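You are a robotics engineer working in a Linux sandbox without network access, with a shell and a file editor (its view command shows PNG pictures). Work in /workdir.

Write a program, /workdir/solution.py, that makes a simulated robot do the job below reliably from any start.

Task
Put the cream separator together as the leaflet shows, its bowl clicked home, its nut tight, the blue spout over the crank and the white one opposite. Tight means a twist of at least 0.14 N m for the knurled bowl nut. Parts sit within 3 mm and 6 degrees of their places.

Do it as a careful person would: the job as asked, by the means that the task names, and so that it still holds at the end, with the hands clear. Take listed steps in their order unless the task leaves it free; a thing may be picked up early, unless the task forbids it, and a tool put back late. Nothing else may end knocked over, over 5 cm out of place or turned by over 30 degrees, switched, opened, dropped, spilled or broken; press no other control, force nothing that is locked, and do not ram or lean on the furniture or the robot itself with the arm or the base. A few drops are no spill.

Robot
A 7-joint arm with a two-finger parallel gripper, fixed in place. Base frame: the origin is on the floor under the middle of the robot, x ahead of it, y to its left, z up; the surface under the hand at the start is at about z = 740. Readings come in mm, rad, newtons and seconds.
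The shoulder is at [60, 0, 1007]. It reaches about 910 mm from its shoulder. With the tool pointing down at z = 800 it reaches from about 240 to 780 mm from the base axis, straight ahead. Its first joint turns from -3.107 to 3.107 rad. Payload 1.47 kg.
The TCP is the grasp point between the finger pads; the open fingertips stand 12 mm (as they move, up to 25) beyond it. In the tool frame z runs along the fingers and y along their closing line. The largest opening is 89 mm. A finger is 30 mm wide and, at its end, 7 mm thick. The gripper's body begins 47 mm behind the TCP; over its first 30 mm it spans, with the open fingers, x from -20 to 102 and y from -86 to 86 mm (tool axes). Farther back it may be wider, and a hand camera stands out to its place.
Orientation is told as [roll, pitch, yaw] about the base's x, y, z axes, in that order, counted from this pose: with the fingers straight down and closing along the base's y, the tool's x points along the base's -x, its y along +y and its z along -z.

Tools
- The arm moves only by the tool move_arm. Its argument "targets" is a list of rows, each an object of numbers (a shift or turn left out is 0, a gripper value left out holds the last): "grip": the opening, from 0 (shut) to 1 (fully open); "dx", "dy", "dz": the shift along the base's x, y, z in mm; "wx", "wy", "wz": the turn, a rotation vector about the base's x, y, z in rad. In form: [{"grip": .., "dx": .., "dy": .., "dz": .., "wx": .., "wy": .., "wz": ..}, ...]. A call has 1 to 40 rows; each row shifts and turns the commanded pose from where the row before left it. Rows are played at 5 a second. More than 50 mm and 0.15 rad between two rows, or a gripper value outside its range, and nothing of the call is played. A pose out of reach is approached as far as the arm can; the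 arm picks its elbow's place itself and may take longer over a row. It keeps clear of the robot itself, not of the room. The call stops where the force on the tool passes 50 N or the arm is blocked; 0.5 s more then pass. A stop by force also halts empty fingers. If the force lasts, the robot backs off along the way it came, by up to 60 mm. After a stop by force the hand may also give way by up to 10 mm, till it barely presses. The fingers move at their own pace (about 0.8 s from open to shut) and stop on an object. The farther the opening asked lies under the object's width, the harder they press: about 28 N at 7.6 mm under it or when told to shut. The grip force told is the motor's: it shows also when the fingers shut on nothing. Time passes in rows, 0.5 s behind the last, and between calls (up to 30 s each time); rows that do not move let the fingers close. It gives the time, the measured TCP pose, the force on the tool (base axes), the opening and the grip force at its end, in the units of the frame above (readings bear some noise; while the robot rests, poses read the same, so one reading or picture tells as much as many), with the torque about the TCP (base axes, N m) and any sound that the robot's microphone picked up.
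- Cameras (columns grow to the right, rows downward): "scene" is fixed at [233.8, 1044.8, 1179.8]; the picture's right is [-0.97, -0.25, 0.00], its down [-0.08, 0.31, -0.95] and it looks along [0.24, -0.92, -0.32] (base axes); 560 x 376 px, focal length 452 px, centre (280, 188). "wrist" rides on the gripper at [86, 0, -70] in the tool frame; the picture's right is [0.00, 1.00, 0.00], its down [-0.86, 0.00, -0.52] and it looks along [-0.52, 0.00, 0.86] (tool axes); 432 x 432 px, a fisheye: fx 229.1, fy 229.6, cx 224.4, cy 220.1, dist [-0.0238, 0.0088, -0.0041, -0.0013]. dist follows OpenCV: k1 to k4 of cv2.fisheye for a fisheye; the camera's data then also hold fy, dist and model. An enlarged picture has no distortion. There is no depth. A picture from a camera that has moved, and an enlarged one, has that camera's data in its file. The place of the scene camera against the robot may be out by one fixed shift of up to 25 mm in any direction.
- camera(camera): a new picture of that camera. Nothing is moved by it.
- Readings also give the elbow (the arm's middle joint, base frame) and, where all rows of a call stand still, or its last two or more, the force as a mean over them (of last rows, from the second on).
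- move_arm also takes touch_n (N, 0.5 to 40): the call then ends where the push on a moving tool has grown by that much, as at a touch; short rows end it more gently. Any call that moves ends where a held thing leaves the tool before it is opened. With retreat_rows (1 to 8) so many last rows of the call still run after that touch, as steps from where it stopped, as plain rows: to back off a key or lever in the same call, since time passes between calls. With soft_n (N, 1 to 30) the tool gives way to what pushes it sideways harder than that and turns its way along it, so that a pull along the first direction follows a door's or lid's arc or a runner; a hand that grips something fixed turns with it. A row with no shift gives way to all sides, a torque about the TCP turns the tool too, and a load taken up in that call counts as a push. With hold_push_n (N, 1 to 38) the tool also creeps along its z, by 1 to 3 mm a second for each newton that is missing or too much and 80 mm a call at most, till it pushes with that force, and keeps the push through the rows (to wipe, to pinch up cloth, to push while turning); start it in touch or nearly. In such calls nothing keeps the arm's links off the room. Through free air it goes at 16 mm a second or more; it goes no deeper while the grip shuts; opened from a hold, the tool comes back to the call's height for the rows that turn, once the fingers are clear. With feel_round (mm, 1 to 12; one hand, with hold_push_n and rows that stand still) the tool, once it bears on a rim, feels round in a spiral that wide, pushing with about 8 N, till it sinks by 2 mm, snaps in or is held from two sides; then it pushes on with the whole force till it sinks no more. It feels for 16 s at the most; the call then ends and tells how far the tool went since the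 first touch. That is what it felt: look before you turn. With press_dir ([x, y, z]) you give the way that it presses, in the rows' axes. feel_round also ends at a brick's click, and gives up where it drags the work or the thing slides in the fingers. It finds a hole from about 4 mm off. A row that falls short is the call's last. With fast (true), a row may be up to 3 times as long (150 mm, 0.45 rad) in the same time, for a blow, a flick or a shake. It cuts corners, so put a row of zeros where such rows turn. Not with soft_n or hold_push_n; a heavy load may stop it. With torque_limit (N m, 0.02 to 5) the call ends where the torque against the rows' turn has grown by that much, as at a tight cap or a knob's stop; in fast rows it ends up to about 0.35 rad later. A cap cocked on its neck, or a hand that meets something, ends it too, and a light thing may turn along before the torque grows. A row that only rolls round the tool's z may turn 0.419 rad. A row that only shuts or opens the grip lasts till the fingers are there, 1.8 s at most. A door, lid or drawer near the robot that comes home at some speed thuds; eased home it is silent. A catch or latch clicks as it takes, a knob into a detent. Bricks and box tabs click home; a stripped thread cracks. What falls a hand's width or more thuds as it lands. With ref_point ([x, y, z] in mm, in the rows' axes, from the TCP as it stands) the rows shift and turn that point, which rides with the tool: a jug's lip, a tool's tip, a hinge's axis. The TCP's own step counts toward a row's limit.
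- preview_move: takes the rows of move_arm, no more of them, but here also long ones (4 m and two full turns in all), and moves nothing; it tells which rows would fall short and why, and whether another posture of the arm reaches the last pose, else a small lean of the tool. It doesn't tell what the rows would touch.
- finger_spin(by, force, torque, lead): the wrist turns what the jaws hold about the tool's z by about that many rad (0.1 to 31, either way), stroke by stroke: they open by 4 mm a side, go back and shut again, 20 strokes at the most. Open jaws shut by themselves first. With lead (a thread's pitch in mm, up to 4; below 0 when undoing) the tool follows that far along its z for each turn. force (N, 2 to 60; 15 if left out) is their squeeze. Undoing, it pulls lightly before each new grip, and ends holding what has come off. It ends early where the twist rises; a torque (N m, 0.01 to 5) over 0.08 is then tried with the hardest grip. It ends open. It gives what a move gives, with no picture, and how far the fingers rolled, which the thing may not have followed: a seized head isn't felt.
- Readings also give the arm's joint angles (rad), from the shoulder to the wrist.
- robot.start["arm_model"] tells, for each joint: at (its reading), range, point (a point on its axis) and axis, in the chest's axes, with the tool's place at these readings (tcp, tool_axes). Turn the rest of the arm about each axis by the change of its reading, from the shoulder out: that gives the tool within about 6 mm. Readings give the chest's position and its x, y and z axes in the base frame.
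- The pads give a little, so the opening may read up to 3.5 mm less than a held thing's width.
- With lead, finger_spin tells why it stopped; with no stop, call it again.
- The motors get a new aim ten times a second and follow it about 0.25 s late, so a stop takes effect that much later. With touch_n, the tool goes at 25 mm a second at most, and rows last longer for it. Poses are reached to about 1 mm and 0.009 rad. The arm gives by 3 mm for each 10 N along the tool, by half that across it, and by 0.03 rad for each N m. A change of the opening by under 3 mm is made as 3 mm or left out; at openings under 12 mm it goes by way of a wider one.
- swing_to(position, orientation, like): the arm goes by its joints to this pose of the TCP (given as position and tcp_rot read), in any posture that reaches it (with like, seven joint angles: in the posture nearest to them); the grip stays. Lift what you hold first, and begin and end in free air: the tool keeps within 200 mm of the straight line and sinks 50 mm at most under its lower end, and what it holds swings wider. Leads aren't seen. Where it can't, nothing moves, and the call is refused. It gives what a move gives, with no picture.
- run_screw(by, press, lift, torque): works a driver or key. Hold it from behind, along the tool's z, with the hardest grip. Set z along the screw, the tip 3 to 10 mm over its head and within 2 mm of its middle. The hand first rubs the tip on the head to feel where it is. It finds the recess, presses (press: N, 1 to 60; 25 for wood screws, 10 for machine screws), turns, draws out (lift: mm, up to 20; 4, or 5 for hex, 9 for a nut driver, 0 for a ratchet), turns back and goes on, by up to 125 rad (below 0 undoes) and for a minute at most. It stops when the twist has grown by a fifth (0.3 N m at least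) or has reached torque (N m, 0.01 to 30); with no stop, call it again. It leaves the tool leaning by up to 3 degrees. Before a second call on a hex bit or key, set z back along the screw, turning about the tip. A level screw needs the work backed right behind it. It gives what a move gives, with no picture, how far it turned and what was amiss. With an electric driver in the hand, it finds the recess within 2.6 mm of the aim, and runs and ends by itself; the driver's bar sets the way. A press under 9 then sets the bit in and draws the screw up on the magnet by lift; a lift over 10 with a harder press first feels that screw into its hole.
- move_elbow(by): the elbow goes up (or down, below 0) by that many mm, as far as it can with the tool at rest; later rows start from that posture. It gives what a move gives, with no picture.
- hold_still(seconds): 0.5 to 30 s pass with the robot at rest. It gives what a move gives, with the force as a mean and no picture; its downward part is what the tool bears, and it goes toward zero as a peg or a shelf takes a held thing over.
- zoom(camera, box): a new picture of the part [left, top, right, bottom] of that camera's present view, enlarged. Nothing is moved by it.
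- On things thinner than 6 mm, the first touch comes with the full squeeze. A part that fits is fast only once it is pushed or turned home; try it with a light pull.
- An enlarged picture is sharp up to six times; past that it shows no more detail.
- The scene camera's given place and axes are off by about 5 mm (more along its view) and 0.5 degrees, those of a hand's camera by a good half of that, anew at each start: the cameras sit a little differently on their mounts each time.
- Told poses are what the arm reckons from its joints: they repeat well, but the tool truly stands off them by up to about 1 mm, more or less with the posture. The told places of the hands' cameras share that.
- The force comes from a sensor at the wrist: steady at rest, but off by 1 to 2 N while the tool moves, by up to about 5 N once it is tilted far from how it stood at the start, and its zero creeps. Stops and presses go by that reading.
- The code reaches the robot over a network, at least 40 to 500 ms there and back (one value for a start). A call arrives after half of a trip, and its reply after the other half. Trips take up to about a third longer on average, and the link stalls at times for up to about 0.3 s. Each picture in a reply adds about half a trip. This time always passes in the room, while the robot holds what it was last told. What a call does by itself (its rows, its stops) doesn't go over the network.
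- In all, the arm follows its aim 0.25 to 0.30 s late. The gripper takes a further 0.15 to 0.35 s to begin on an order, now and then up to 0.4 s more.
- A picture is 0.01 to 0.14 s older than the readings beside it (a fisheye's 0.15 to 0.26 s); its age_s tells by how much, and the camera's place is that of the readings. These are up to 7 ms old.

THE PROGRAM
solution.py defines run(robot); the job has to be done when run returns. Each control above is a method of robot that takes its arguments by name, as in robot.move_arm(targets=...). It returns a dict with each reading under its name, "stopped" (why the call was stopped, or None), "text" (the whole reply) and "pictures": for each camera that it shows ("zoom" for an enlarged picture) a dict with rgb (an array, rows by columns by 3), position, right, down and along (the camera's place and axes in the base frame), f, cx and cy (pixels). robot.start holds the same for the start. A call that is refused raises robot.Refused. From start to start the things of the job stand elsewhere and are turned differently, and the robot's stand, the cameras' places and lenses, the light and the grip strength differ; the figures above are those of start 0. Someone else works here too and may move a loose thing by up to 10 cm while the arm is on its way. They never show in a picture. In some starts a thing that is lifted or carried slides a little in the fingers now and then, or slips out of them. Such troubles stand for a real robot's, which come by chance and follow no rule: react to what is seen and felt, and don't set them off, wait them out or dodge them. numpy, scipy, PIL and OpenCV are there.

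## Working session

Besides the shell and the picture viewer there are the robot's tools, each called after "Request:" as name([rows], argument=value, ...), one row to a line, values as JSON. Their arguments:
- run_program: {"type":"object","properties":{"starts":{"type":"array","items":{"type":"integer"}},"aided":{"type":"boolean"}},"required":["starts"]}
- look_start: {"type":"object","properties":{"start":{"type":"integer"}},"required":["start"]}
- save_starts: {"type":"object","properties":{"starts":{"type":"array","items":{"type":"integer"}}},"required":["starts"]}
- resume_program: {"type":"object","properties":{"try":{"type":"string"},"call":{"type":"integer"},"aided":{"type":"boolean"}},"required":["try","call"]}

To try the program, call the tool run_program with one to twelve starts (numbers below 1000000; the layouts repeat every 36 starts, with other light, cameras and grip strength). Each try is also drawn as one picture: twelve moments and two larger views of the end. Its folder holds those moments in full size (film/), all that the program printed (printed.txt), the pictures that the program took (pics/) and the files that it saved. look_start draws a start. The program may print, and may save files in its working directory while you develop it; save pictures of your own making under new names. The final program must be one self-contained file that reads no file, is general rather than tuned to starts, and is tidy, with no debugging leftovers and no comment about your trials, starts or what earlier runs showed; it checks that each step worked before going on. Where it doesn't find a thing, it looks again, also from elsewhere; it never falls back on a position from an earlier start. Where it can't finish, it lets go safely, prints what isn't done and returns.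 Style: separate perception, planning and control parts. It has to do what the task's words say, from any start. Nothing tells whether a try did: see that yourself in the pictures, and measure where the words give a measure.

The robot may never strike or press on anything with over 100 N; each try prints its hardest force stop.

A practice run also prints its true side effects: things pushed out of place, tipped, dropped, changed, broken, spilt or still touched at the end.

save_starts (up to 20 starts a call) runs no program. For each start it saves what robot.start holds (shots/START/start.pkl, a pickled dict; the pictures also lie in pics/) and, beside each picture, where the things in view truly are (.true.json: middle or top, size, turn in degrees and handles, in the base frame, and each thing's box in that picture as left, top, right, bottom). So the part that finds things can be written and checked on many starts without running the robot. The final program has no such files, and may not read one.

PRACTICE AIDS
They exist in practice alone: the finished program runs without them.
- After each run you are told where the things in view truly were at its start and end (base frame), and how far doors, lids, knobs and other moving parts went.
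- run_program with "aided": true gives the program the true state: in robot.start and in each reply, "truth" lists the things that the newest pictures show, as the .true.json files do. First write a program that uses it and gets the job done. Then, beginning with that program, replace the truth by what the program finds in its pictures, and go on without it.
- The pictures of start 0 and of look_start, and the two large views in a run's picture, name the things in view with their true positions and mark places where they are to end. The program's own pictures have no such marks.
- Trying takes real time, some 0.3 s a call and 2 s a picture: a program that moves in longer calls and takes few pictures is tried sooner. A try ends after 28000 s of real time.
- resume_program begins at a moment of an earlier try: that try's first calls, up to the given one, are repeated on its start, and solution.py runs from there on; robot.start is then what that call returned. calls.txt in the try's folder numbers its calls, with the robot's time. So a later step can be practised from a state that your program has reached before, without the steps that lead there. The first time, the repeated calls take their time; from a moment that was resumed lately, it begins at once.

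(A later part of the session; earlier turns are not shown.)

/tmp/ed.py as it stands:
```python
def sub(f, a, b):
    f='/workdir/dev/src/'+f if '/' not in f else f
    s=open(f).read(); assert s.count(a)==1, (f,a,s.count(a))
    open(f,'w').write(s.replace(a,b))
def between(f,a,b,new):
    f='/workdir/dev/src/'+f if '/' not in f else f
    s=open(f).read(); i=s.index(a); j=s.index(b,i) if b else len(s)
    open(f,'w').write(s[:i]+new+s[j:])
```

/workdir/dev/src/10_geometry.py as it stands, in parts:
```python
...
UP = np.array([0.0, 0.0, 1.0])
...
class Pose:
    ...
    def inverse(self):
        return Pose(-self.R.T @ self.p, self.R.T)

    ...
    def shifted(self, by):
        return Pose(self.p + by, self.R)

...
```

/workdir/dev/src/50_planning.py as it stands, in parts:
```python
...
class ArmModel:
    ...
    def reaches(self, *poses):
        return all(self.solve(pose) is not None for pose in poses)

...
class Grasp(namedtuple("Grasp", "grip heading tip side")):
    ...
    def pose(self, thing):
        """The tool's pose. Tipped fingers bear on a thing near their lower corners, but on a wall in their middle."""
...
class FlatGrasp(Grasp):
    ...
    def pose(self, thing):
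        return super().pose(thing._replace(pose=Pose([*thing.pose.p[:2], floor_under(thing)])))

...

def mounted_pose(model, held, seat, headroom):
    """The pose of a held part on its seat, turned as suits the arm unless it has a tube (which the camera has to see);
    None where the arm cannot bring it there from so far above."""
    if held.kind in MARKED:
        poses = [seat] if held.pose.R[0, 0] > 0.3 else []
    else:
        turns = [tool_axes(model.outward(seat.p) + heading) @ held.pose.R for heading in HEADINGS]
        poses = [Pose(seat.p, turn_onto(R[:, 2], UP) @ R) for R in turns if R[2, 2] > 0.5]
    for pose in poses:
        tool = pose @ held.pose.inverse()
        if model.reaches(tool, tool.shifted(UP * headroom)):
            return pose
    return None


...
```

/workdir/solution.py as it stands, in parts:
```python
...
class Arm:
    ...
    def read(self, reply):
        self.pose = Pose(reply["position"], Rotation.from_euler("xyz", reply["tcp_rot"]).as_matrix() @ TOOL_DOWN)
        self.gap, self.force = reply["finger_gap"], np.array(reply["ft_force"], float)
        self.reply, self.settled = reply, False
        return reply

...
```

```bash
cd /workdir && cat dev/src/60_control.py dev/src/70_handling.py
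```

```text
# ======================================================================== control: the arm and its camera

class Trouble(Exception):
    """A step that cannot be done."""


class Lost(Exception):
    """A part is not at the place where it was believed to be, or has left the fingers there."""

    def __init__(self, place):
        super().__init__("a part has gone astray")
        self.place = place


class Arm:
    """Moves the tool and keeps track of where it is told to be (aim) and where it is (pose)."""

    OPENING = 88.8

    def __init__(self, robot):
        self.robot, self.model = robot, ArmModel(robot.start)
        self.read(robot.start)
        self.aim, self.aimed_gap = self.pose, self.gap

    def read(self, reply):
        self.pose = Pose(reply["position"], Rotation.from_euler("xyz", reply["tcp_rot"]).as_matrix() @ TOOL_DOWN)
        self.gap, self.force = reply["finger_gap"], np.array(reply["ft_force"], float)
        self.reply, self.settled = reply, False
        return reply

    def call(self, control, **arguments):
        """Runs a control of the robot. A call that is refused or broken off counts as stopped, wherever the arm is."""
        try:
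            return self.read(control(**arguments))
        except self.robot.Refused:
            return self.read(dict(self.robot.hold_still(seconds=0.5), stopped="refused"))

    def swing(self, goal, joints=None, splits=3):
        """Goes to a pose through free air by the joints; tells whether it got there.
        A swing that is refused is made in two halves, or straight once it is short."""
        joints = self.model.solve(goal) if joints is None else joints
        if joints is None:
            raise Trouble("a pose is out of reach")
        angles = Rotation.from_matrix(goal.R @ TOOL_DOWN).as_euler("xyz")
        reply = self.call(self.robot.swing_to, position=goal.p.tolist(), orientation=angles.tolist(),
                          like=joints.tolist())
        arrived = reply["stopped"] != "refused" and np.linalg.norm(self.pose.p - goal.p) < 8
        self.aim = goal if arrived else self.pose
        if reply["stopped"] != "refused":
            return arrived
        if not splits:
            return self.move(goal)
        half = (joints + reply["joint angles"]) / 2
        return self.swing(self.model.forward(half)[0], half, splits - 1) and self.swing(goal, joints, splits - 1)

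    def move(self, goal, step=40.0, gap=None, rest=0, **options):
        """Goes straight to a pose, in rows of this length; tells whether it got there without a stop."""
        shift, rotation = goal.p - self.aim.p, turn_vector(goal.R @ self.aim.R.T)
        count = int(np.clip(math.ceil(max(np.linalg.norm(shift) / step, np.linalg.norm(rotation) / 0.12)), 1, 40 - rest))
        row = dict(zip(("dx", "dy", "dz", "wx", "wy", "wz"), (np.r_[shift, rotation] / count).tolist()))
        if gap is not None:
            row["grip"], self.aimed_gap = float(np.clip(gap / self.OPENING, 0, 1)), gap
        reply = self.call(self.robot.move_arm, targets=[row] * count + [{"dz": 0.0}] * rest, **options)
        stop = reply["stopped"] or ("out of reach" if "out of reach" in reply["text"] else "")
        if not stop:
            self.aim = goal
        elif "row's line" in stop:
            share = np.clip((self.pose.p - self.aim.p) @ shift / max(shift @ shift, 1e-9), 0, 1)
            self.aim = Pose(self.aim.p + share * shift, turn(share * rotation) @ self.aim.R)
        else:
            self.aim = self.pose
        return not stop

    def shift(self, by, **options):
        return self.move(self.aim.shifted(by), **options)

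    def set_gap(self, gap):
        self.move(self.aim, gap=gap, rest=1)

    def is_empty(self):
        """Whether the fingers have shut on nothing, or what they held has just left them."""
        return self.gap < self.aimed_gap + 1.5 or "left the tool" in (self.reply.get("stopped") or "")

    def spin(self, by, torque):
        """Screws the nut on by an angle; tells whether the twist rose to the torque."""
        reply = self.call(self.robot.finger_spin, by=by, force=15, torque=torque, lead=THREAD_PITCH)
        self.aim = self.pose
        return "torque asked for" in (reply["stopped"] or "")


class Eye:
    """Takes enlarged pictures with the wrist camera."""

    def __init__(self, robot, arm):
        self.robot, self.arm, self.rig = robot, arm, Rig()
        self.lens = robot.start["pictures"]["wrist"]
        self.size = np.array(np.shape(self.lens["rgb"])[1::-1])

    def zoom(self, middle, half):
        if not self.arm.settled:
            time.sleep(0.3)
            self.arm.settled = True
        middle = np.clip(middle, half, self.size - half)
        box = [int(round(v)) for v in (*(middle - half), *(middle + half))]
        data = self.robot.zoom(camera="wrist", box=box)["pictures"]["zoom"]
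        return Picture(data, self.rig, self.arm.pose, self.arm.gap)

    def look_ahead(self):
        """A wide picture of what lies before the fingers."""
        return self.zoom(np.array([self.lens["cx"], self.lens["cy"] - 25]), np.array([110, 110]))

    def look_at(self, points, margin):
        """A picture that shows these points and so many mm round them, as far as they lie before the camera."""
        lens, local = self.lens, (self.arm.pose @ MOUNT).inverse().apply(points)
        angle = np.arctan2(np.linalg.norm(local[:, :2], axis=1), local[:, 2])[:, None]
        bent = angle * (1 + sum(k * angle ** (2 * n + 2) for n, k in enumerate(lens["dist"])))
        spots = bent * unit(local[:, :2]) * [lens["f"], lens["fy"]]
        border = lens["f"] * margin / np.linalg.norm(local.mean(0))
        low, high = np.maximum(spots.min(0) - border, [-160, -160]), np.minimum(spots.max(0) + border, [160, 75])
        return self.zoom([lens["cx"], lens["cy"]] + (low + high) / 2, np.maximum((high - low) / 2, 36))


# ======================================================================== control: handling one part

NUDGES = [np.zeros(3)] + [1.1 * level(k * 2.4) for k in range(6)]


class Handler:
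    """Finds, takes, carries and sets down single parts. What it holds is kept in the tool's frame."""

    def __init__(self, arm, eye, scene):
        self.arm, self.eye, self.scene, self.model = arm, eye, scene, arm.model
        self.held, self.grasp, self.tried = None, None, []

    # ---- going about

    def check_hold(self):
        if self.held and self.arm.is_empty():
            self.held = None
            raise Lost(self.arm.pose.p)

    def move(self, goal, **options):
        arrived = self.arm.move(goal, **options)
        self.check_hold()
        return arrived

    def shift(self, by, **options):
        return self.move(self.arm.aim.shifted(by), **options)

    def load(self, gap):
        """Points over the hand and what it holds."""
        points = hand_points(gap)
        return np.vstack([points, self.held.pose.apply(model_of(self.held.kind).skin())]) if self.held else points

    def travel(self, goal, gap=None):
        """Goes up, swings over and comes down to a pose."""
        arm, load = self.arm, self.load(max(self.arm.gap, gap or 0))
        route = plan_route(self.model, arm.aim, goal, load, self.scene.top() + 35, self.scene.obstacles())
        if route is None:
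            raise Trouble("the arm finds no way to a place")
        for k, pose in enumerate(route + [goal]):
            arrived = arm.swing(pose) if k == 2 else np.linalg.norm(pose.p - arm.aim.p) < 0.5 or arm.move(pose)
            self.check_hold()
            if not arrived:
                raise Trouble("the arm was stopped on its way")
            if k == 2 and gap is not None and abs(gap - arm.gap) > 1.5:
                arm.set_gap(gap)

    # ---- looking

    def picture_of(self, thing, margin):
        return self.eye.look_at(thing.pose.apply(model_of(thing.kind).skin()), margin)

    def look_for(self, kind, place=None):
        """Looks for the parts that are missing: from over a place first, then over the whole table, twice."""
        scene, pictures = self.scene, []
        for views in ([] if place is None else [views_of(self.model, place)]) + [SECOND_OVERVIEW, OVERVIEW]:
            for view in views:
                self.travel(view_pose(self.model, view, scene.top() + 75), Arm.OPENING)
                pictures.append(self.eye.look_ahead())
            scene.update(pictures, astray=True)
            if scene.is_sure_of(kind):
                break
        if not scene.next_of(kind):
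            raise Trouble(f"the {kind} is not to be seen where the hand can get at it")

    def find(self, kind):
        if not self.scene.next_of(kind):
            self.look_for(kind)
        return self.scene.next_of(kind)

    def see(self, thing):
        """Looks at a loose part from where the hand is and notes where it lies."""
        picture = self.picture_of(thing, 14)
        seen = locate(thing, [picture])
        if not is_clear(seen):
            self.tried.append(self.grasp.pose(thing))
            self.scene.strike_out(thing)
            raise Lost(thing.pose.p)
        self.scene.forget(thing)
        self.scene.loose.append(seen)
        return seen, picture

    def see_on_machine(self, kind, seat):
        """Looks for a part on the machine from where the hand is and, unless it is plainly home, from two more sides."""
        pictures = [self.picture_of(Thing(kind, seat), 15)]
        seen = locate_on_machine(kind, seat, pictures)
        if not (is_clear(seen) and is_home(seen, seat, twist=0.028)):
            height = max(self.scene.top(), seat.p[2] + SHAPES[kind].height) + 75
            outward = self.model.outward(seat.p)
            facing = wrap(bearing(seat.R[:, 0]) - outward) * (kind in MARKED)
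            for heading in outward + np.clip([facing - 1, facing + 1], -2.7, 2.7):
                self.travel(Pose([*seat.p[:2], height], tool_axes(heading)), Arm.OPENING)
                pictures.append(self.eye.look_at(seat.apply(SHAPES[kind].skin()), 25 + 45 * (kind in MARKED)))
            seen = locate_on_machine(kind, seat, pictures[1:])
        return seen if is_clear(seen) and seen.pose.p[2] > seat.p[2] - 2 else None

    def see_held(self):
        """Notes how the part lies in the fingers; gives its pose in the base frame."""
        picture = self.picture_of(self.held._replace(pose=self.arm.pose @ self.held.pose), 12)
        seen = locate_held(self.held, picture)
        if not is_clear(seen):
            raise Lost(self.put_aside())
        self.held = seen
        return picture.tool @ seen.pose

    # ---- taking

    def go_over(self, thing, grasps, obstacles, usable=lambda grasp, held: True):
        """Chooses a grasp and goes over the thing with it. A thing that allows none may have been seen wrongly."""
        self.grasp = plan_grasp(self.model, thing, grasps, obstacles, self.tried, usable)
        if self.grasp is None:
            self.scene.strike_out(thing)
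            raise Lost(thing.pose.p)
        self.travel(self.grasp.hover(thing), self.grasp.opening)

    def hover_over(self, thing, grasps, usable=lambda grasp, held: True):
        """Goes over a loose part; gives it as seen from there, and the picture."""
        self.go_over(thing, grasps, self.scene.obstacles(but=thing), usable)
        return self.see(thing)

    def reach_round(self, thing):
        """Comes down by touch till the open fingers stand round the thing; gives it as seen from there."""
        goal, hover = self.grasp.pose(thing), self.grasp.hover(thing)
        self.tried.append(goal)
        if self.move(self.grasp.hover(thing, 12)):
            self.move(goal, step=5, touch_n=4)
        try:
            seen, _ = self.see(thing)
            if np.linalg.norm(self.arm.pose.p - goal.p) > 2.5 or apart(middle_of(seen), middle_of(thing)) > 2:
                raise Lost(thing.pose.p)
        except Lost:
            self.move(hover)
            raise
        return seen

    def shut_on(self, thing):
        """Shuts the fingers on a part. For one that lies flat they are pressed down, and shut just enough to hold it."""
        arm, width, flat = self.arm, self.grasp.grip.width, isinstance(self.grasp, FlatGrasp)
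        if flat:
            arm.shift(-UP * 6, step=2, touch_n=2)
            arm.shift(-UP * 6, step=2)
        arm.set_gap(width - 5 if flat else 0)
        if flat:
            arm.shift(UP * 6, step=3)
        self.scene.forget(thing)
        if abs(arm.gap - width) > 4 or arm.is_empty():
            arm.set_gap(self.grasp.opening)
            self.move(self.grasp.hover(thing))
            raise Lost(thing.pose.p)
        self.held = Thing(thing.kind, arm.pose.inverse() @ thing.pose)

    def pick_up(self, thing):
        """Takes a part and lifts it. One that has not fallen over is taken so that it can be mounted."""
        seat = self.scene.seat(thing.kind)

        def usable(grasp, held):
            return isinstance(grasp, FallenGrasp) or mounted_pose(self.model, held, seat, headroom=140)

        for _ in range(2):
            believed, (thing, _) = thing, self.hover_over(thing, grasps_for(self.model, thing), usable)
            if believed.pose.axis @ thing.pose.axis > 0.995 and abs(floor_under(believed) - floor_under(thing)) < 4:
                break
        self.shut_on(self.reach_round(thing))
        if not self.shift(UP * 25, step=5, touch_n=15):
            self.let_go()
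            raise Lost(thing.pose.p)
        self.shift(UP * max(35, is_on_machine(thing.pose) * (self.scene.top() - 10 - thing.pose.p[2])))
        self.see_held()

    # ---- setting down

    def foot(self):
        return (self.arm.pose @ self.held.pose).p[2]

    def sink_to(self, height, step, touch=3):
        """Lowers the part till its foot is at a height or it touches."""
        return self.shift(UP * (height - (self.arm.aim @ self.held.pose).p[2]), step=step, touch_n=touch)

    def line_up(self, target, tolerance):
        """Brings the part to a pose by sight."""
        for _ in range(3):
            pose = self.see_held()
            R = target.R if self.held.kind in MARKED else turn_onto(pose.axis, target.axis) @ pose.R
            if apart(pose.p, target.p) < tolerance and np.linalg.norm(turn_vector(R @ pose.R.T)) < 0.03 * tolerance:
                break
            self.move(Pose(target.p, R) @ pose.inverse() @ self.arm.aim)

    def bring_over(self, target, height):
        """Carries the part over the machine and down to where its foot is at this height over its target."""
        def at(z):
            return Pose([*target.p[:2], z], target.R)

        clear = max(self.scene.top() + 15, height)
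        self.travel(at(clear) @ self.held.pose.inverse())
        if clear > height + 10:
            self.line_up(at(clear), 1.2)
        if clear > height:
            self.sink_to(height, 5)
        self.line_up(at(height), 0.45)

    def target_on(self, seat):
        """The held part's pose on its seat. A part that is held badly for that is put aside, to be taken anew."""
        target = mounted_pose(self.model, self.held, seat, headroom=105)
        if target is None or not self.grasp.serves_to_mount(self.held.kind):
            raise Lost(self.put_aside())
        return target

    def lower_onto(self, seat):
        """Lowers the part onto its seat. Where it catches on the way, it is lifted and tried a little aside."""
        target, ready = self.target_on(seat), TABLE_Z + SEATS[self.held.kind].entry + 7
        self.bring_over(target, ready)
        for nudge in NUDGES:
            under = self.foot() - self.arm.pose.apply(hand_points(self.arm.gap))[:, 2].min()
            stop = seat.p[2] + max(-2.5, under - 0.5)
            if ready < stop + 20 or self.sink_to(stop + 12, 4):
                self.sink_to(stop, 2)
            if self.foot() < max(stop, seat.p[2]) + 2.5:
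                return
            self.shift(UP * (ready - self.foot()), step=10)
            self.line_up(Pose([*(target.p + nudge)[:2], ready], target.R), 0.45)
        raise Lost(self.put_aside())

    def release(self):
        """Eases off any push on the part, opens the fingers a little and draws them off it."""
        if self.arm.force[2] > 1.2:
            self.shift(UP * min(0.5 * self.arm.force[2] + 0.5, 3), step=2)
        grip, part = self.grasp.grip, self.arm.pose @ self.held.pose
        rise = SHAPES[self.held.kind].height - grip.tips + 50
        self.held = None
        self.arm.set_gap(grip.width + 0.7 * grip.spare)
        self.shift(way_out(self.arm.pose, part) * rise)

    def let_go(self):
        """Sets the held part down on whatever is under it."""
        self.sink_to(TABLE_Z - 5, 5)
        self.release()

    def roll_over(self, disc):
        """Presses a disc that stands on its rim down and forward, so that it swivels well past its balance."""
        self.shift(-UP * 4, step=2)
        self.shift(-UP * 4 - 11 * unit(disc.axis * [1, 1, 0]), step=2)

    def put_aside(self):
        """Sets the held part down where it can be taken anew, and gives that place:
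        the ring against its stand, any other part on a free spot of the table."""
        held, scene, obstacles = self.held, self.scene, self.scene.obstacles()
        self.shift(UP * max(5.0, min(scene.top() + 15 - self.foot(), 120)), step=5, touch_n=12)
        choices = [poses_on_stand(self.model, held, scene.stand)] if held.kind == "ring" and scene.stand else []
        spots = plan_free_spots(self.model, scene.ground, SHAPES[held.kind].radius + 10, obstacles)
        for poses in choices + [poses_on_spot(self.model, held, spot) for spot in spots]:
            target = plan_set_down(self.model, held, self.arm.gap, poses, obstacles)
            if target:
                self.travel(target.shifted(UP * 25) @ held.pose.inverse())
                self.shift(-UP * 32, step=3, touch_n=3)
                if held.kind in ("disc", "top disc") and is_fallen(target):
                    self.roll_over(target)
                self.release()
                return target.p
        raise Trouble(f"there is no room to set the {held.kind} down")
```

```bash
cd /workdir && cat dev/src/80_job.py; cat dev/build.py; cat dev/full.py
```

```text
# ======================================================================== control: the job

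ATTEMPTS = 12
NUT_TORQUE = 0.25


class Job:
    def __init__(self, robot):
        self.arm = Arm(robot)
        self.model, self.eye = self.arm.model, Eye(robot, self.arm)
        self.scene = self.hand = None

    def do(self):
        self.get_ready()
        for kind in ORDER:
            self.mount(kind)

    # ---- getting to know the table

    def look_over(self, views):
        pictures = []
        for view in views:
            self.arm.swing(view_pose(self.model, view))
            pictures.append(self.eye.look_ahead())
            learn_wood(pictures[-1])
        return pictures

    def calibrate_on(self, body):
        """Looks at the machine from all round; that tells how the camera sits and where the spindle and crank are."""
        top, pictures = body.pose.apply([0, 0, 130]), []
        rim = body.pose.apply(SHAPES["body"].skin())
        for k, angle in enumerate(np.linspace(-2.6, 2.6, 6)):
            self.arm.swing(Pose(top + UP * (120, 70)[k % 2], tool_axes(self.model.outward(top) + angle)))
            pictures.append(self.eye.look_at(rim[rim[:, 2] > TABLE_Z + 110], 12))
        self.arm.shift(UP * 110)
        pose, share = calibrate(self.eye.rig, SHAPES["body"], body.pose, pictures)
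        return with_turn(Thing("body", pose, share), pictures)

    def get_ready(self):
        """Finds the machine, calibrates the camera on it, then finds the parts."""
        pictures = []
        for views in (OVERVIEW, SECOND_OVERVIEW):
            pictures += self.look_over(views)
            found = survey(pictures, Ground(pictures), Counter(["body"]))
            body = self.calibrate_on(found[0]) if found else None
            if body and is_clear(body):
                break
        else:
            raise Trouble("the separator's body is not to be seen")
        for picture in pictures:
            picture.place()
        self.scene = Scene(body, pictures)
        if not all(map(self.scene.is_sure_of, ORDER)):
            self.scene = Scene(body, pictures + self.look_over(SECOND_OVERVIEW))
        self.hand = Handler(self.arm, self.eye, self.scene)

    # ---- mounting a part

    def mount(self, kind):
        """Puts the next part of a kind in its place, beginning anew as often as it goes astray."""
        fasten = {"base": self.click_base, "nut": self.tighten_nut}.get(kind)
        seat = self.scene.seat(kind)
        rest = seat.shifted(UP * SEATS[kind].proud)
        for _ in range(ATTEMPTS):
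            try:
                thing = self.hand.find(kind)
                if not lies_between(thing, seat, rest):
                    self.set_on(thing, rest)
                    thing = self.note_on_machine(kind, rest)
                if fasten and lies_between(thing, seat, rest):
                    fastened = fasten(thing)
                    thing = self.note_on_machine(kind, seat)
                    if not fastened:
                        continue
                if is_home(thing, seat):
                    self.scene.forget(thing)
                    self.scene.mounted.append(thing)
                    return
            except Lost as lost:
                self.recover(kind, rest, lost)
        raise Trouble(f"the {kind} could not be put in its place")

    def note_on_machine(self, kind, seat):
        thing = self.hand.see_on_machine(kind, seat)
        if thing is None:
            raise Lost(seat.p)
        self.scene.loose.append(thing)
        return thing

    def recover(self, kind, seat, lost):
        """Finds a part again; one that fell near the machine may have come to rest on it."""
        if apart(lost.place, seat.p) < 130:
            self.hand.shift(UP * 50)
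            thing = self.hand.see_on_machine(kind, seat)
            if thing:
                self.scene.loose.append(thing)
                return
        misled = sum(thing.kind == kind for thing in self.scene.mistakes) > 1
        self.hand.look_for(kind, None if misled else lost.place)

    def set_on(self, thing, seat):
        hand = self.hand
        if thing.kind != "ring":
            hand.pick_up(thing)
            hand.lower_onto(seat)
            hand.release()
        elif apart(thing.pose.p, seat.p) < 25:
            self.nudge_ring(thing, seat)
        else:
            for _ in range(3):
                thing = self.tip_ring(thing) if self.scene.is_waiting(thing) else thing
            hand.pick_up(thing)
            self.lay_ring(seat)

    # ---- the ring

    def tip_ring(self, ring):
        """The stand leaves no room for a finger inside the ring. So the ring is raised at one side, between two
        ribs, and pushed across till it leans on the stand. Gives the ring as it lies then."""
        hand = self.hand
        ring, picture = hand.hover_over(ring, grasps_round(RING_SPAN, self.model.outward(ring.pose.p), [0]))
        if not self.scene.is_waiting(ring):
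            return ring
        self.scene.stand = Pose([*ring.pose.p[:2], TABLE_Z])
        between = rib_bearing(ring, picture) + math.pi / 4
        ring, _ = hand.hover_over(ring, [Grasp(RING_SPAN, between + k * math.pi / 2, 0, 0) for k in range(4)])
        ring = hand.reach_round(ring)
        self.arm.set_gap(RING_SPAN.width - 4)
        across = self.arm.aim.R[:, 1]
        hinge = Pose(ring.pose.p - 26 * across)
        self.arm.move(hinge.turned(turn(np.cross(across, UP) * 0.14)) @ hinge.inverse() @ self.arm.aim)
        self.arm.shift(-15.5 * across, step=4)
        self.arm.set_gap(80)
        self.arm.shift(UP * 40)
        seen = locate_tipped_ring(ring, [hand.picture_of(ring, 30)])
        self.scene.forget(ring)
        if not is_clear(seen):
            raise Lost(ring.pose.p)
        self.scene.loose.append(seen)
        return seen

    def lay_ring(self, seat):
        """Hooks the ring's far side over the bowl's shoulder first, then draws the near side across."""
        hand = self.hand
        flat = hand.target_on(seat)
        far = unit((flat.p - (flat @ hand.held.pose.inverse()).p) * [1, 1, 0])
        hand.bring_over(flat.turned(turn(np.cross(UP, far) * 0.09)).shifted(1.5 * far), seat.p[2] + 14)
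        hand.sink_to(seat.p[2] + 4.2, 2, touch=2)
        hand.shift(-1.8 * far, touch_n=2)
        hand.release()

    def nudge_ring(self, ring, seat):
        """A ring that has caught on the bowl's shoulder is pushed in with a finger's corner where it sticks out."""
        hand, offset = self.hand, (ring.pose.p - seat.p) * [1, 1, 0]
        out = unit(offset + 10 * ring.pose.axis * [1, 1, 0])
        edge = ring.pose.p[2] - SHAPES["ring"].radius * (ring.pose.axis @ out)
        flat = Thing("ring", Pose([*ring.pose.p[:2], max(edge, seat.p[2])]))
        pushes = [Grasp(RING_PUSH, bearing(out) + side * math.pi / 2, tip, 0) for side in (-1, 1) for tip in (0.6, 0.75)]
        self.scene.forget(ring)
        hand.go_over(flat, pushes, self.scene.obstacles())
        hand.move(hand.grasp.hover(flat, 12))
        hand.move(hand.grasp.pose(flat), step=3, touch_n=2)
        hand.shift(-(offset @ out + 3.8) * out, step=2, touch_n=2)
        hand.shift(UP * 10 + 2 * out)
        hand.shift(UP * 50)

    # ---- the two parts that are made fast

    def reach_round_upright(self, thing):
        """Brings the upright fingers round a part that sits on the spindle's axis."""
        hand, centred = self.hand, thing._replace(pose=Pose([*self.scene.machine.p[:2], thing.pose.p[2]]))
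        hand.grasp = Grasp(GRIPS[thing.kind], self.model.outward(centred.pose.p), 0, 0)
        hand.travel(hand.grasp.hover(centred), hand.grasp.opening)
        self.scene.forget(thing)
        hand.move(hand.grasp.hover(centred, 12))
        if not hand.move(hand.grasp.pose(centred), step=5, touch_n=4):
            hand.move(hand.grasp.hover(centred))
            raise Lost(centred.pose.p)
        return centred

    def click_base(self, base):
        """Pushes the bowl's base down its spindle; tells whether it then holds against a light pull."""
        hand, outward = self.hand, level(self.model.outward(base.pose.p))
        hand.shut_on(self.reach_round_upright(base))
        for force in (31, 38):
            if hand.shift(-39 * UP - 4 * outward, step=1, touch_n=force):
                hand.move(self.arm.pose)
            fast = not hand.shift(UP * 10, step=1, touch_n=6)
            if fast:
                break
            hand.shift(-UP * 14, step=2, touch_n=4)
        hand.release()
        return fast

    def tighten_nut(self, nut):
        """Runs the nut down its thread; tells whether its twist rose to the torque that makes it tight."""
        self.reach_round_upright(nut)
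        tight = any(self.arm.spin(7.5, NUT_TORQUE) for _ in range(12))
        self.arm.set_gap(self.hand.grasp.opening + 6)
        self.arm.shift(UP * 60)
        return tight

    # ---- ending

    def stand_clear(self):
        """Sets down what is held and takes the hand away from the work."""
        if self.hand.held:
            try:
                self.hand.put_aside()
            except Trouble:
                self.hand.let_go()
        self.hand.travel(view_pose(self.model, (0.0, 400, 1150, 0.0), self.scene.top() + 110))

    def left_undone(self):
        return ORDER[len(self.scene.mounted) if self.scene else 0:]


def run(robot):
    job = Job(robot)
    try:
        job.do()
    except (Trouble, Lost, robot.Refused) as trouble:
        print(f"Stopped: {trouble}. Not in place: {', '.join(job.left_undone())}.")
    else:
        print("The separator is put together.")
    if job.hand:
        try:
            job.stand_clear()
        except (Trouble, Lost, robot.Refused) as trouble:
            print(f"The hand could not be taken clear: {trouble}.")
"""build.py final | build.py dev exp.py [run checkpoint]"""
import sys,glob,pickle,base64,zlib
src=''.join(open(f).read() for f in sorted(glob.glob('/workdir/dev/src/*.py')))
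if sys.argv[1]=='dev':
    res=None
    if len(sys.argv)>3:
        z=pickle.load(open(f'/workdir/runs/{sys.argv[3]}/log.pkl','rb'))['states'][sys.argv[4]]
        res=base64.b64encode(z).decode(); print('resume at call',pickle.loads(zlib.decompress(z))['n'])
    src+=open('/workdir/dev/wrap.py').read()+f'\nRESUME={res!r}\n'+open(sys.argv[2]).read()
compile(src,'solution.py','exec')
open('/workdir/solution.py','w').write(src)
def experiment(job): full(job)
```

```bash
cd /workdir && python3 - <<'E'
exec(open('/workdir/dev/ed.py').read())
sub('50_planning.py','''def mounted_pose(model, held, seat, headroom):
    """The pose of a held part on its seat, turned as suits the arm unless it has a tube (which the camera has to see);
    None where the arm cannot bring it there from so far above."""''','''def mounted_pose(model, held, seat, headrooms):
    """The pose of a held part on its seat, turned as suits the arm unless it has a tube (which the camera has to see);
    None where the arm cannot bring it there from any of these heights (the best first) above it."""''')
sub('50_planning.py','''    for pose in poses:
        tool = pose @ held.pose.inverse()
        if model.reaches(tool, tool.shifted(UP * headroom)):''','''    for headroom, pose in itertools.product(headrooms, poses):
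        tool = pose @ held.pose.inverse()
        if model.reaches(tool, tool.shifted(UP * headroom)):''')
sub('70_handling.py','mounted_pose(self.model, held, seat, headroom=140)','mounted_pose(self.model, held, seat, headrooms=[140])')
sub('70_handling.py','mounted_pose(self.model, self.held, seat, headroom=105)','mounted_pose(self.model, self.held, seat, headrooms=[140, 120, 105])')
E
python3 dev/build.py final && awk 'length>120{print FILENAME": "FNR": "length}' solution.py; python3 /tmp/unused.py; cat dev/src/10_geometry.py dev/src/20_models.py
```

```text
solution.py: 662: 122
solution.py: 750: 122
solution.py: 814: 121
solution.py: 857: 124
solution.py: 881: 121
solution.py: 948: 124
solution.py: 962: 125
solution.py: 1003: 121
solution.py: 1145: 121
solution.py: 1221: 122
solution.py: 1230: 122
solution.py: 1406: 123
solution.py: 1408: 122
solution.py: 1482: 121
solution.py: 1616: 121
solution.py: 1762: 121
solution.py: 1815: 121
solution.py: 2097: 121
unused def run
arg cost thing
arg serves_to_mount kind
arg serves_to_mount kind
[(962, 125)]
2170
"""Puts the cream separator together with one arm and its wrist camera.

Perception fits the parts' turned profiles to pictures, planning chooses grasps and ways that keep clear of
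what was seen, and control mounts one part after the other, checking each by sight and by touch.
"""

import copy
import itertools
import math
import time
from collections import Counter, namedtuple

import cv2
import numpy as np
from scipy.spatial.transform import Rotation

# ======================================================================== geometry
# Lengths are in mm, angles in rad, forces in N; places are in the robot's base frame.

UP = np.array([0.0, 0.0, 1.0])
TOOL_DOWN = np.diag([-1.0, 1.0, -1.0])


def turn(vector):
    return Rotation.from_rotvec(vector).as_matrix()


def turn_vector(matrix):
    return Rotation.from_matrix(matrix).as_rotvec()


def unit(v):
    return v / np.maximum(np.linalg.norm(v, axis=-1, keepdims=True), 1e-9)


def level(angle):
    """The horizontal unit vector of this bearing."""
    return np.array([math.cos(angle), math.sin(angle), 0.0])


def bearing(v):
    return math.atan2(v[1], v[0])


def wrap(angle):
    return (angle + math.pi) % (2 * math.pi) - math.pi


def apart(a, b):
    """The horizontal distance between two places."""
    return math.hypot(a[0] - b[0], a[1] - b[1])


def turn_onto(a, b):
    """The least rotation that brings the unit vector a onto b."""
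    axis = np.cross(a, b)
    if np.linalg.norm(axis) < 1e-9 and a @ b < 0:
        axis = np.cross(a, [0.6, 0.8, 0.0])
    return turn(unit(axis) * math.atan2(np.linalg.norm(np.cross(a, b)), a @ b))


def lattice(xs, ys, zs):
    """All points with these coordinates."""
    return np.stack(np.meshgrid(xs, ys, zs), -1).reshape(-1, 3).astype(float)


class Pose:
    """A rigid placement: the origin p and the axes R (as columns)."""

    def __init__(self, p, R=None):
        self.p = np.array(p, float)
        self.R = np.eye(3) if R is None else np.array(R, float)

    def __matmul__(self, other):
        return Pose(self.p + self.R @ other.p, self.R @ other.R)

    def inverse(self):
        return Pose(-self.R.T @ self.p, self.R.T)

    def apply(self, points):
        return np.asarray(points, float) @ self.R.T + self.p

    def shifted(self, by):
        return Pose(self.p + by, self.R)

    def turned(self, rotation):
        """The same place with the axes turned by a rotation of the base frame."""
        return Pose(self.p, rotation @ self.R)

    @property
    def axis(self):
        return self.R[:, 2]

    @property
    def tilt(self):
        return math.acos(np.clip(self.R[2, 2], -1, 1))


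def tool_axes(heading):
    """The tool pointing down, with its x (the camera's side) along this bearing."""
    return turn(UP * (heading + math.pi)) @ TOOL_DOWN


def lean(toward, angle):
    """The rotation that swings downward fingers toward this bearing."""
    return turn(-angle * level(toward + math.pi / 2))


# ======================================================================== the things

class Shape:
    """A turned part. Its profile runs from the foot up the outside and down the inside, as rows
    (radius, height, rim, colour of the face that follows); a rim shows as no edge (0), as a sharp one (1),
    only at its far side (2) or only from below (3). Attachments are other shapes fixed to it, each with its pose."""

    def __init__(self, rows, attachments=()):
        self.profile = np.array([row[:2] for row in rows] + [rows[0][:2]], float)
        self.rims = [row[:3] for row in rows if row[2]]
        self.colours = [row[3] for row in rows]
        self.attachments = attachments
        self.radius, self.height = self.profile.max(0)

    def hides(self, points, eye):
        """Which points the part itself hides from the eye (all in the part's frame)."""
        start, along = self.profile[:-1], np.diff(self.profile, axis=0)
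        length = np.linalg.norm(along, axis=1)
        along = along / length[:, None]
        nr, nz = along[:, 1] + 1e-4, -along[:, 0]
        p, d = points[:, None], unit(eye - points)[:, None]
        h = nr * start[:, 0] + nz * (start[:, 1] - p[..., 2])
        a = nr ** 2 * (d[..., :2] ** 2).sum(-1) - (nz * d[..., 2]) ** 2 + 1e-18
        b = nr ** 2 * (p[..., :2] * d[..., :2]).sum(-1) + h * nz * d[..., 2]
        c = nr ** 2 * (p[..., :2] ** 2).sum(-1) - h ** 2
        root = np.sqrt(np.maximum(b * b - a * c, 0))
        hidden = np.zeros(len(points), bool)
        for t in ((root - b) / a, (-root - b) / a):
            hit = p + t[..., None] * d
            r, z = np.hypot(hit[..., 0], hit[..., 1]) - start[:, 0], hit[..., 2] - start[:, 1]
            s = r * along[:, 0] + z * along[:, 1]
            hidden |= ((t > 0.8) & (s >= 0) & (s <= length) & (np.abs(r * nr + z * nz) < 0.02)).any(1)
        return hidden

    def edges(self, eye, step):
        """Points and tangents along the rims and the side outlines that the eye sees."""
        points, tangents = [np.zeros((0, 3))], [np.zeros((0, 3))]
        for r, z, rim in self.rims:
            a = np.linspace(0, 2 * math.pi, int(np.clip(2 * math.pi * r / step, 16, 180 / step)), endpoint=False)
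            a = a[(rim == 1) | (rim == 2) & (np.cos(a - bearing(eye)) < 0) | (rim == 3) & (eye[2] < z)]
            points.append(np.c_[r * np.cos(a), r * np.sin(a), np.full(len(a), z)])
            tangents.append(np.c_[-np.sin(a), np.cos(a), 0 * a])
        for (r0, z0), (r1, z1) in zip(self.profile[:-1], self.profile[1:]):
            if z1 - z0 < 5 or min(r0, r1) == 0:
                continue
            cosine = (r0 + (eye[2] - z0) * (r1 - r0) / (z1 - z0)) / max(math.hypot(eye[0], eye[1]), 1e-6)
            if abs(cosine) < 0.9:
                count = int(np.clip((z1 - z0) / step * math.hypot(*unit(eye)[:2]), 1, 24))
                share = (np.arange(count)[:, None] + 0.5) / count
                for side in (-1, 1):
                    out = level(bearing(eye) + side * math.acos(cosine))
                    low, high = r0 * out + z0 * UP, r1 * out + z1 * UP
                    points.append(low + share * (high - low))
                    tangents.append(np.tile(unit(high - low), (count, 1)))
        for shape, pose in self.attachments:
            p, t = shape.edges(pose.inverse().apply(eye), step)
            points.append(pose.apply(p))
            tangents.append(t @ pose.R.T)
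        points, tangents = np.vstack(points), np.vstack(tangents)
        seen = ~self.hides(points, eye)
        return points[seen], tangents[seen]

    def patches(self, eye):
        """Points spread over the coloured faces that the eye sees, by colour."""
        found = {}
        for (r0, z0), (r1, z1), colour in zip(self.profile[:-1], self.profile[1:], self.colours):
            if colour:
                i = np.arange(12)
                share = 0.2 + 0.6 * i / 11
                r = r0 + share * (r1 - r0)
                points = np.c_[r * np.cos(2.4 * i), r * np.sin(2.4 * i), z0 + share * (z1 - z0)]
                found.setdefault(colour, []).append(points)
        for shape, pose in self.attachments:
            for colour, points in shape.patches(pose.inverse().apply(eye)).items():
                found.setdefault(colour, []).append(pose.apply(points))
        found = {colour: np.vstack(points) for colour, points in found.items()}
        found = {colour: points[~self.hides(points, eye)] for colour, points in found.items()}
        return {colour: points for colour, points in found.items() if len(points)}

    def surface(self):
        """Points spread evenly over all faces, by colour; a face that names none counts to the first."""
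        along, angles = np.diff(self.profile, axis=0), 2.4 * np.arange(48)
        areas = np.cumsum(np.r_[0, np.linalg.norm(along, axis=1) * (self.profile[:-1, 0] + along[:, 0] / 2)])
        shares = areas[-1] * (np.arange(48) + 0.5) / 48
        r, z = (np.interp(shares, areas, column) for column in self.profile.T)
        first = next(filter(None, self.colours))
        colours = np.array([self.colours[face] or first for face in np.searchsorted(areas, shares) - 1])
        return {colour: np.c_[r * np.cos(angles), r * np.sin(angles), z][colours == colour] for colour in set(colours)}

    def distance(self, points):
        """How far points (in the part's frame) lie from the part; below zero inside it."""
        start, along = self.profile[:-1], np.diff(self.profile, axis=0)
        offset = np.c_[np.hypot(points[:, 0], points[:, 1]), points[:, 2]][:, None] - start
        share = np.clip((offset * along).sum(2) / (along ** 2).sum(1), 0, 1)
        distance = np.linalg.norm(offset - share[..., None] * along, axis=2).min(1)
        across = offset[..., 1] / (along[:, 1] + 1e-9)
        crossings = ((across >= 0) & (across < 1) & (across * along[:, 0] > offset[..., 0])).sum(1)
        distance = np.where(crossings % 2, -distance, distance)
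        for shape, pose in self.attachments:
            distance = np.minimum(distance, shape.distance(pose.inverse().apply(points)))
        return distance

    def skin(self):
        """Points spread over the part's rims."""
        a = np.linspace(0, 2 * math.pi, 16, endpoint=False)
        points = [np.c_[r * np.cos(a), r * np.sin(a), np.full(16, z)] for r, z in self.profile[:-1] if r > 0]
        return np.vstack(points + [pose.apply(shape.skin()) for shape, pose in self.attachments])

    def lowest(self, R):
        """How far the part reaches under its origin when it is turned by R."""
        r, z = self.profile.T
        return float(np.max(r * math.hypot(R[2, 0], R[2, 1]) - z * R[2, 2]))


class Block:
    """A box that stands on its origin, as an obstacle."""

    def __init__(self, length, width, height):
        self.half = np.array([length, width, height]) / 2

    def distance(self, points):
        beyond = np.abs(points - UP * self.half[2]) - self.half
        return np.linalg.norm(np.maximum(beyond, 0), axis=1) + np.minimum(beyond.max(1), 0)


def rod(start, end, radii, colour):
    """An attachment: a plain rod between two points of a part."""
    start, end = np.array(start, float), np.array(end, float)
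    length = float(np.linalg.norm(end - start))
    shape = Shape([(0, 0, 0, None), (radii[0], 0, 0, colour), (radii[1], length, 0, None), (0, length, 0, None)])
    return shape, Pose(start, turn_onto(UP, unit(end - start)))


BOLT = Shape([(0, 0, 0, None), (4.5, 0, 0, None), (4.5, 1.5, 1, "steel"), (0, 1.5, 0, None)])
BODY_ROWS = [(0, 0, 0, None), (45, 0, 0, None), (45, 10, 0, None), (33, 30, 0, None), (33, 90, 0, None),
             (56, 107.5, 0, "red"), (56, 135, 1, None), (53.3, 135, 1, None), (52, 134, 0, "red"), (52, 115, 0, "red"),
             (11, 115, 0, None), (11, 123, 1, None), (5, 123, 0, None), (5, 139, 1, None), (3, 141, 1, None),
             (0, 141, 0, None)]
WHITE_ROWS = [(50, 0, 0, None), (51, 7.5, 0, None), (56, 7.5, 1, "white"), (56, 45.7, 1, "white"), (53, 46, 0, None),
              (51.9, 44.6, 1, None), (52, 29, 0, None), (48, 29, 0, "white"), (31.1, 47.4, 1, None),
              (31, 45, 0, None), (46, 27, 0, None), (46, 0, 0, None)]
BLUE_ROWS = [(50, 0, 0, None), (51, 7.5, 0, None), (56, 7.5, 1, "blue"), (56.1, 33, 1, None), (53.2, 33.2, 1, None),
             (52, 32, 1, "blue"), (52, 12, 0, None), (48, 12, 0, "blue"), (23.3, 29.4, 1, None), (23.2, 27, 0, None),
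             (46, 10, 0, None), (46, 0, 0, None)]
PLUG_ROWS = [(5.8, 22, 0, "amber"), (5.8, 88.5, 0, None), (10.9, 88.5, 1, "black"), (10.9, 100.5, 0, None),
             (10.4, 102.5, 2, None), (7, 104.5, 0, "black"), (0, 104.5, 0, None)]

SHAPES = {
    "body": Shape(BODY_ROWS),
    "base": Shape([(5.3, 0, 0, None), (36, 0, 1, None), (36, 10, 1, "steel"), (29.5, 10, 0, None),
                   (29.5, 14, 1, "steel"), (9, 14, 0, None), (9, 66, 1, None), (8, 67, 1, None), (4, 67, 0, None),
                   (4, 82, 0, None), (3, 83, 1, None), (0, 83, 0, None), (0, 19, 0, None), (5.3, 19, 0, None)]),
    "ring": Shape([(35, 0, 1, None), (35, 3, 1, "orange"), (30.1, 3, 1, None), (30.1, 0, 0, None)]),
    "carrier": Shape([(26, 0, 3, None), (26, 2.5, 1, "steel"), (16.5, 12, 1, "steel"), (12.5, 12, 0, None),
                      (12.5, 41.5, 0, None), (11.2, 44, 1, None), (9.5, 44, 1, None), (9.5, 0, 0, None)]),
    "disc": Shape([(27, 0, 3, None), (27, 1.5, 1, "steel"), (16.5, 12, 1, "steel"), (13.9, 12, 1, None),
                   (13.2, 11.2, 0, None), (13.2, 9.5, 3, None), (16, 9.5, 0, "steel"), (25.5, 0, 0, None)]),
    "top disc": Shape([(27, 0, 3, None), (27, 1.5, 1, "brass"), (16.5, 12, 1, None), (15.5, 12, 0, "brass"),
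                       (15.5, 25, 1, None), (13.1, 25, 1, None), (13.1, 9.5, 3, None), (16, 9.5, 0, "brass"),
                       (25.5, 0, 0, None)]),
    "hood": Shape([(34, 0, 1, None), (34, 31.6, 1, "steel"), (19.4, 46.1, 1, None), (19.4, 57.1, 1, "steel"),
                   (9.6, 57.1, 1, None), (9.6, 52, 0, None), (17, 52, 0, None), (17, 45, 0, None), (31, 31, 0, None),
                   (31, 0, 3, None)]),
    "nut": Shape([(12, 0, 3, None), (12, 2.5, 0, None), (15.7, 2.5, 1, "brass"), (15.7, 14.5, 1, "brass"),
                  (4.25, 14.5, 1, None), (4.25, 0, 3, "brass")]),
    "white spout": Shape(WHITE_ROWS),
    "blue spout": Shape(BLUE_ROWS),
    "chamber": Shape([(50, 0, 0, None), (51, 7, 0, None), (56, 7, 0, None), (56, 10.2, 1, "steel"),
                      (43.8, 10.2, 0, None), (43.8, 47.2, 1, None), (41, 47.2, 1, None), (40, 46.2, 1, None),
                      (40, 23.2, 0, "steel"), (2.7, 23.2, 1, None), (2.7, 20, 0, None), (46, 7, 0, None)]),
    "float": Shape([(0, 0, 0, "brass"), (30, 0, 0, None), (35, 2, 3, None), (35, 6.2, 1, "brass"), (6.5, 9, 0, None),
                    (6.5, 20.2, 1, None), (5.5, 21.2, 1, None), (0, 21.2, 0, None)]),
    "tank": Shape([(7, 0, 0, None), (39, 0, 0, None), (39, 8, 0, None), (46, 9, 0, None), (72.6, 39.2, 1, None),
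                   (79.3, 87, 1, None), (77.5, 88, 0, None), (75, 88, 1, "steel"), (69, 40, 0, "steel"),
                   (44, 12, 1, None), (10.9, 12, 0, None), (10.9, 32, 1, None), (7.9, 32, 1, None), (7, 30, 0, None)]),
    "plug": Shape([(0, 0, 0, None), (4.5, 0, 0, None), (5.8, 2, 1, None)] + PLUG_ROWS),
}

# The same things as they show while they stand in their places: a socket hides the plug's foot.
STANDING = dict(SHAPES, plug=Shape([(0, 22, 0, None)] + PLUG_ROWS))

# The same things with what shows how they are turned: the crank and the tubes lie along their x.
MARKED = {
    "body": Shape(BODY_ROWS, [(BOLT, Pose([x, y, 9.5])) for x in (-56, 56) for y in (-46, 46)]
                  + [rod((58, 0, 65), (84, 0, 65), (8, 8), "black")]),
    "white spout": Shape(WHITE_ROWS, [rod((58, 0, 33.7), (124, 0, 28.4), (9.3, 7.5), "white")]),
    "blue spout": Shape(BLUE_ROWS, [rod((58, 0, 20.8), (124, 0, 14.9), (7.45, 5.95), "blue")]),
}

# The same things with all that the hand has to keep clear of.
OUTLINES = dict(MARKED, body=Shape(BODY_ROWS, [(Block(140, 116, 11), Pose([0, 0, 0])),
                                               (Block(56, 60, 100), Pose([32, 0, 0])),
                                               (Block(30, 20, 76), Pose([72, 0, 0])),
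                                               (Block(50, 28, 32), Pose([108, 0, 0]))]))

# The ring on the round block that fills it; four ribs of that block bear the ring.
RING_ON_STAND = Shape([(0, -12, 0, None), (27, -12, 0, None), (27, 3, 0, None), (0, 3, 0, None)],
                      [(SHAPES["ring"], Pose([0, 0, 0]))])
STAND = Shape([(0, 0, 0, None), (35, 0, 0, None), (35, 12, 0, None), (27, 15, 0, None), (0, 15, 0, None)])
PEG = Shape([(0, 0, 0, None), (15, 0, 0, None), (15, 35, 0, None), (10, 41, 0, None), (0, 41, 0, None)])

# How high over the table a part's foot is while it waits on its peg or stand.
REST_HEIGHT = {"ring": 12.0, "disc": 25.0, "top disc": 25.0, "plug": 12.0}
RACK_HEIGHT = 12.0
TABLE_Z = 740.0

# The tilts at which a part comes to rest when it has fallen over on the open table, and when it lies against something.
FALLEN_TILTS = {"base": [1.99], "carrier": [1.9], "disc": [2.8, math.pi], "top disc": [2.03, math.pi],
                "hood": [1.57, 2.09, math.pi], "nut": [1.57, math.pi], "float": [2.67], "plug": [1.51]}
PROPPED_TILTS = [1.0, 1.3, 1.6, 1.9, 2.25, 2.6]

# The parts in the leaflet's order.
ORDER = (["base", "ring", "carrier"] + ["disc"] * 7
         + ["top disc", "hood", "nut", "white spout", "blue spout", "chamber", "float", "tank", "plug"])

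# Where a part belongs: the height of its foot over the table when it is home and when it first meets
# a close fit on its way down, its tube's turn from the crank, and how proud it stands till it is made fast.
Seat = namedtuple("Seat", "home entry turn proud", defaults=(0.0, 0.0))
SEATS = {
    "base": Seat(123.0, 141, proud=1.7),
    "ring": Seat(133.2, 140),
    "carrier": Seat(137.2, 190),
    "disc": Seat(140.0, 172),
    "top disc": Seat(160.8, 172),
    "hood": Seat(136.2, 143),
    "nut": Seat(194.0, 206, proud=7.4),
    "white spout": Seat(127.8, 136, turn=math.pi),
    "blue spout": Seat(166.0, 174),
    "chamber": Seat(192.0, 200),
    "float": Seat(214.7, 239),
    "tank": Seat(231.0, 239),
    "plug": Seat(243.2, 263),
}
DISC_PITCH = 3.0
THREAD_PITCH = 1.25


def is_fallen(pose):
    return pose.tilt > 0.9


def is_on_machine(pose):
    return bool(pose.p[2] > TABLE_Z + 110)


def model_of(kind):
    return MARKED.get(kind, SHAPES[kind])


def shapes_at(pose):
    """The shapes that show of things at rest in such a pose."""
    return SHAPES if is_fallen(pose) else STANDING
```

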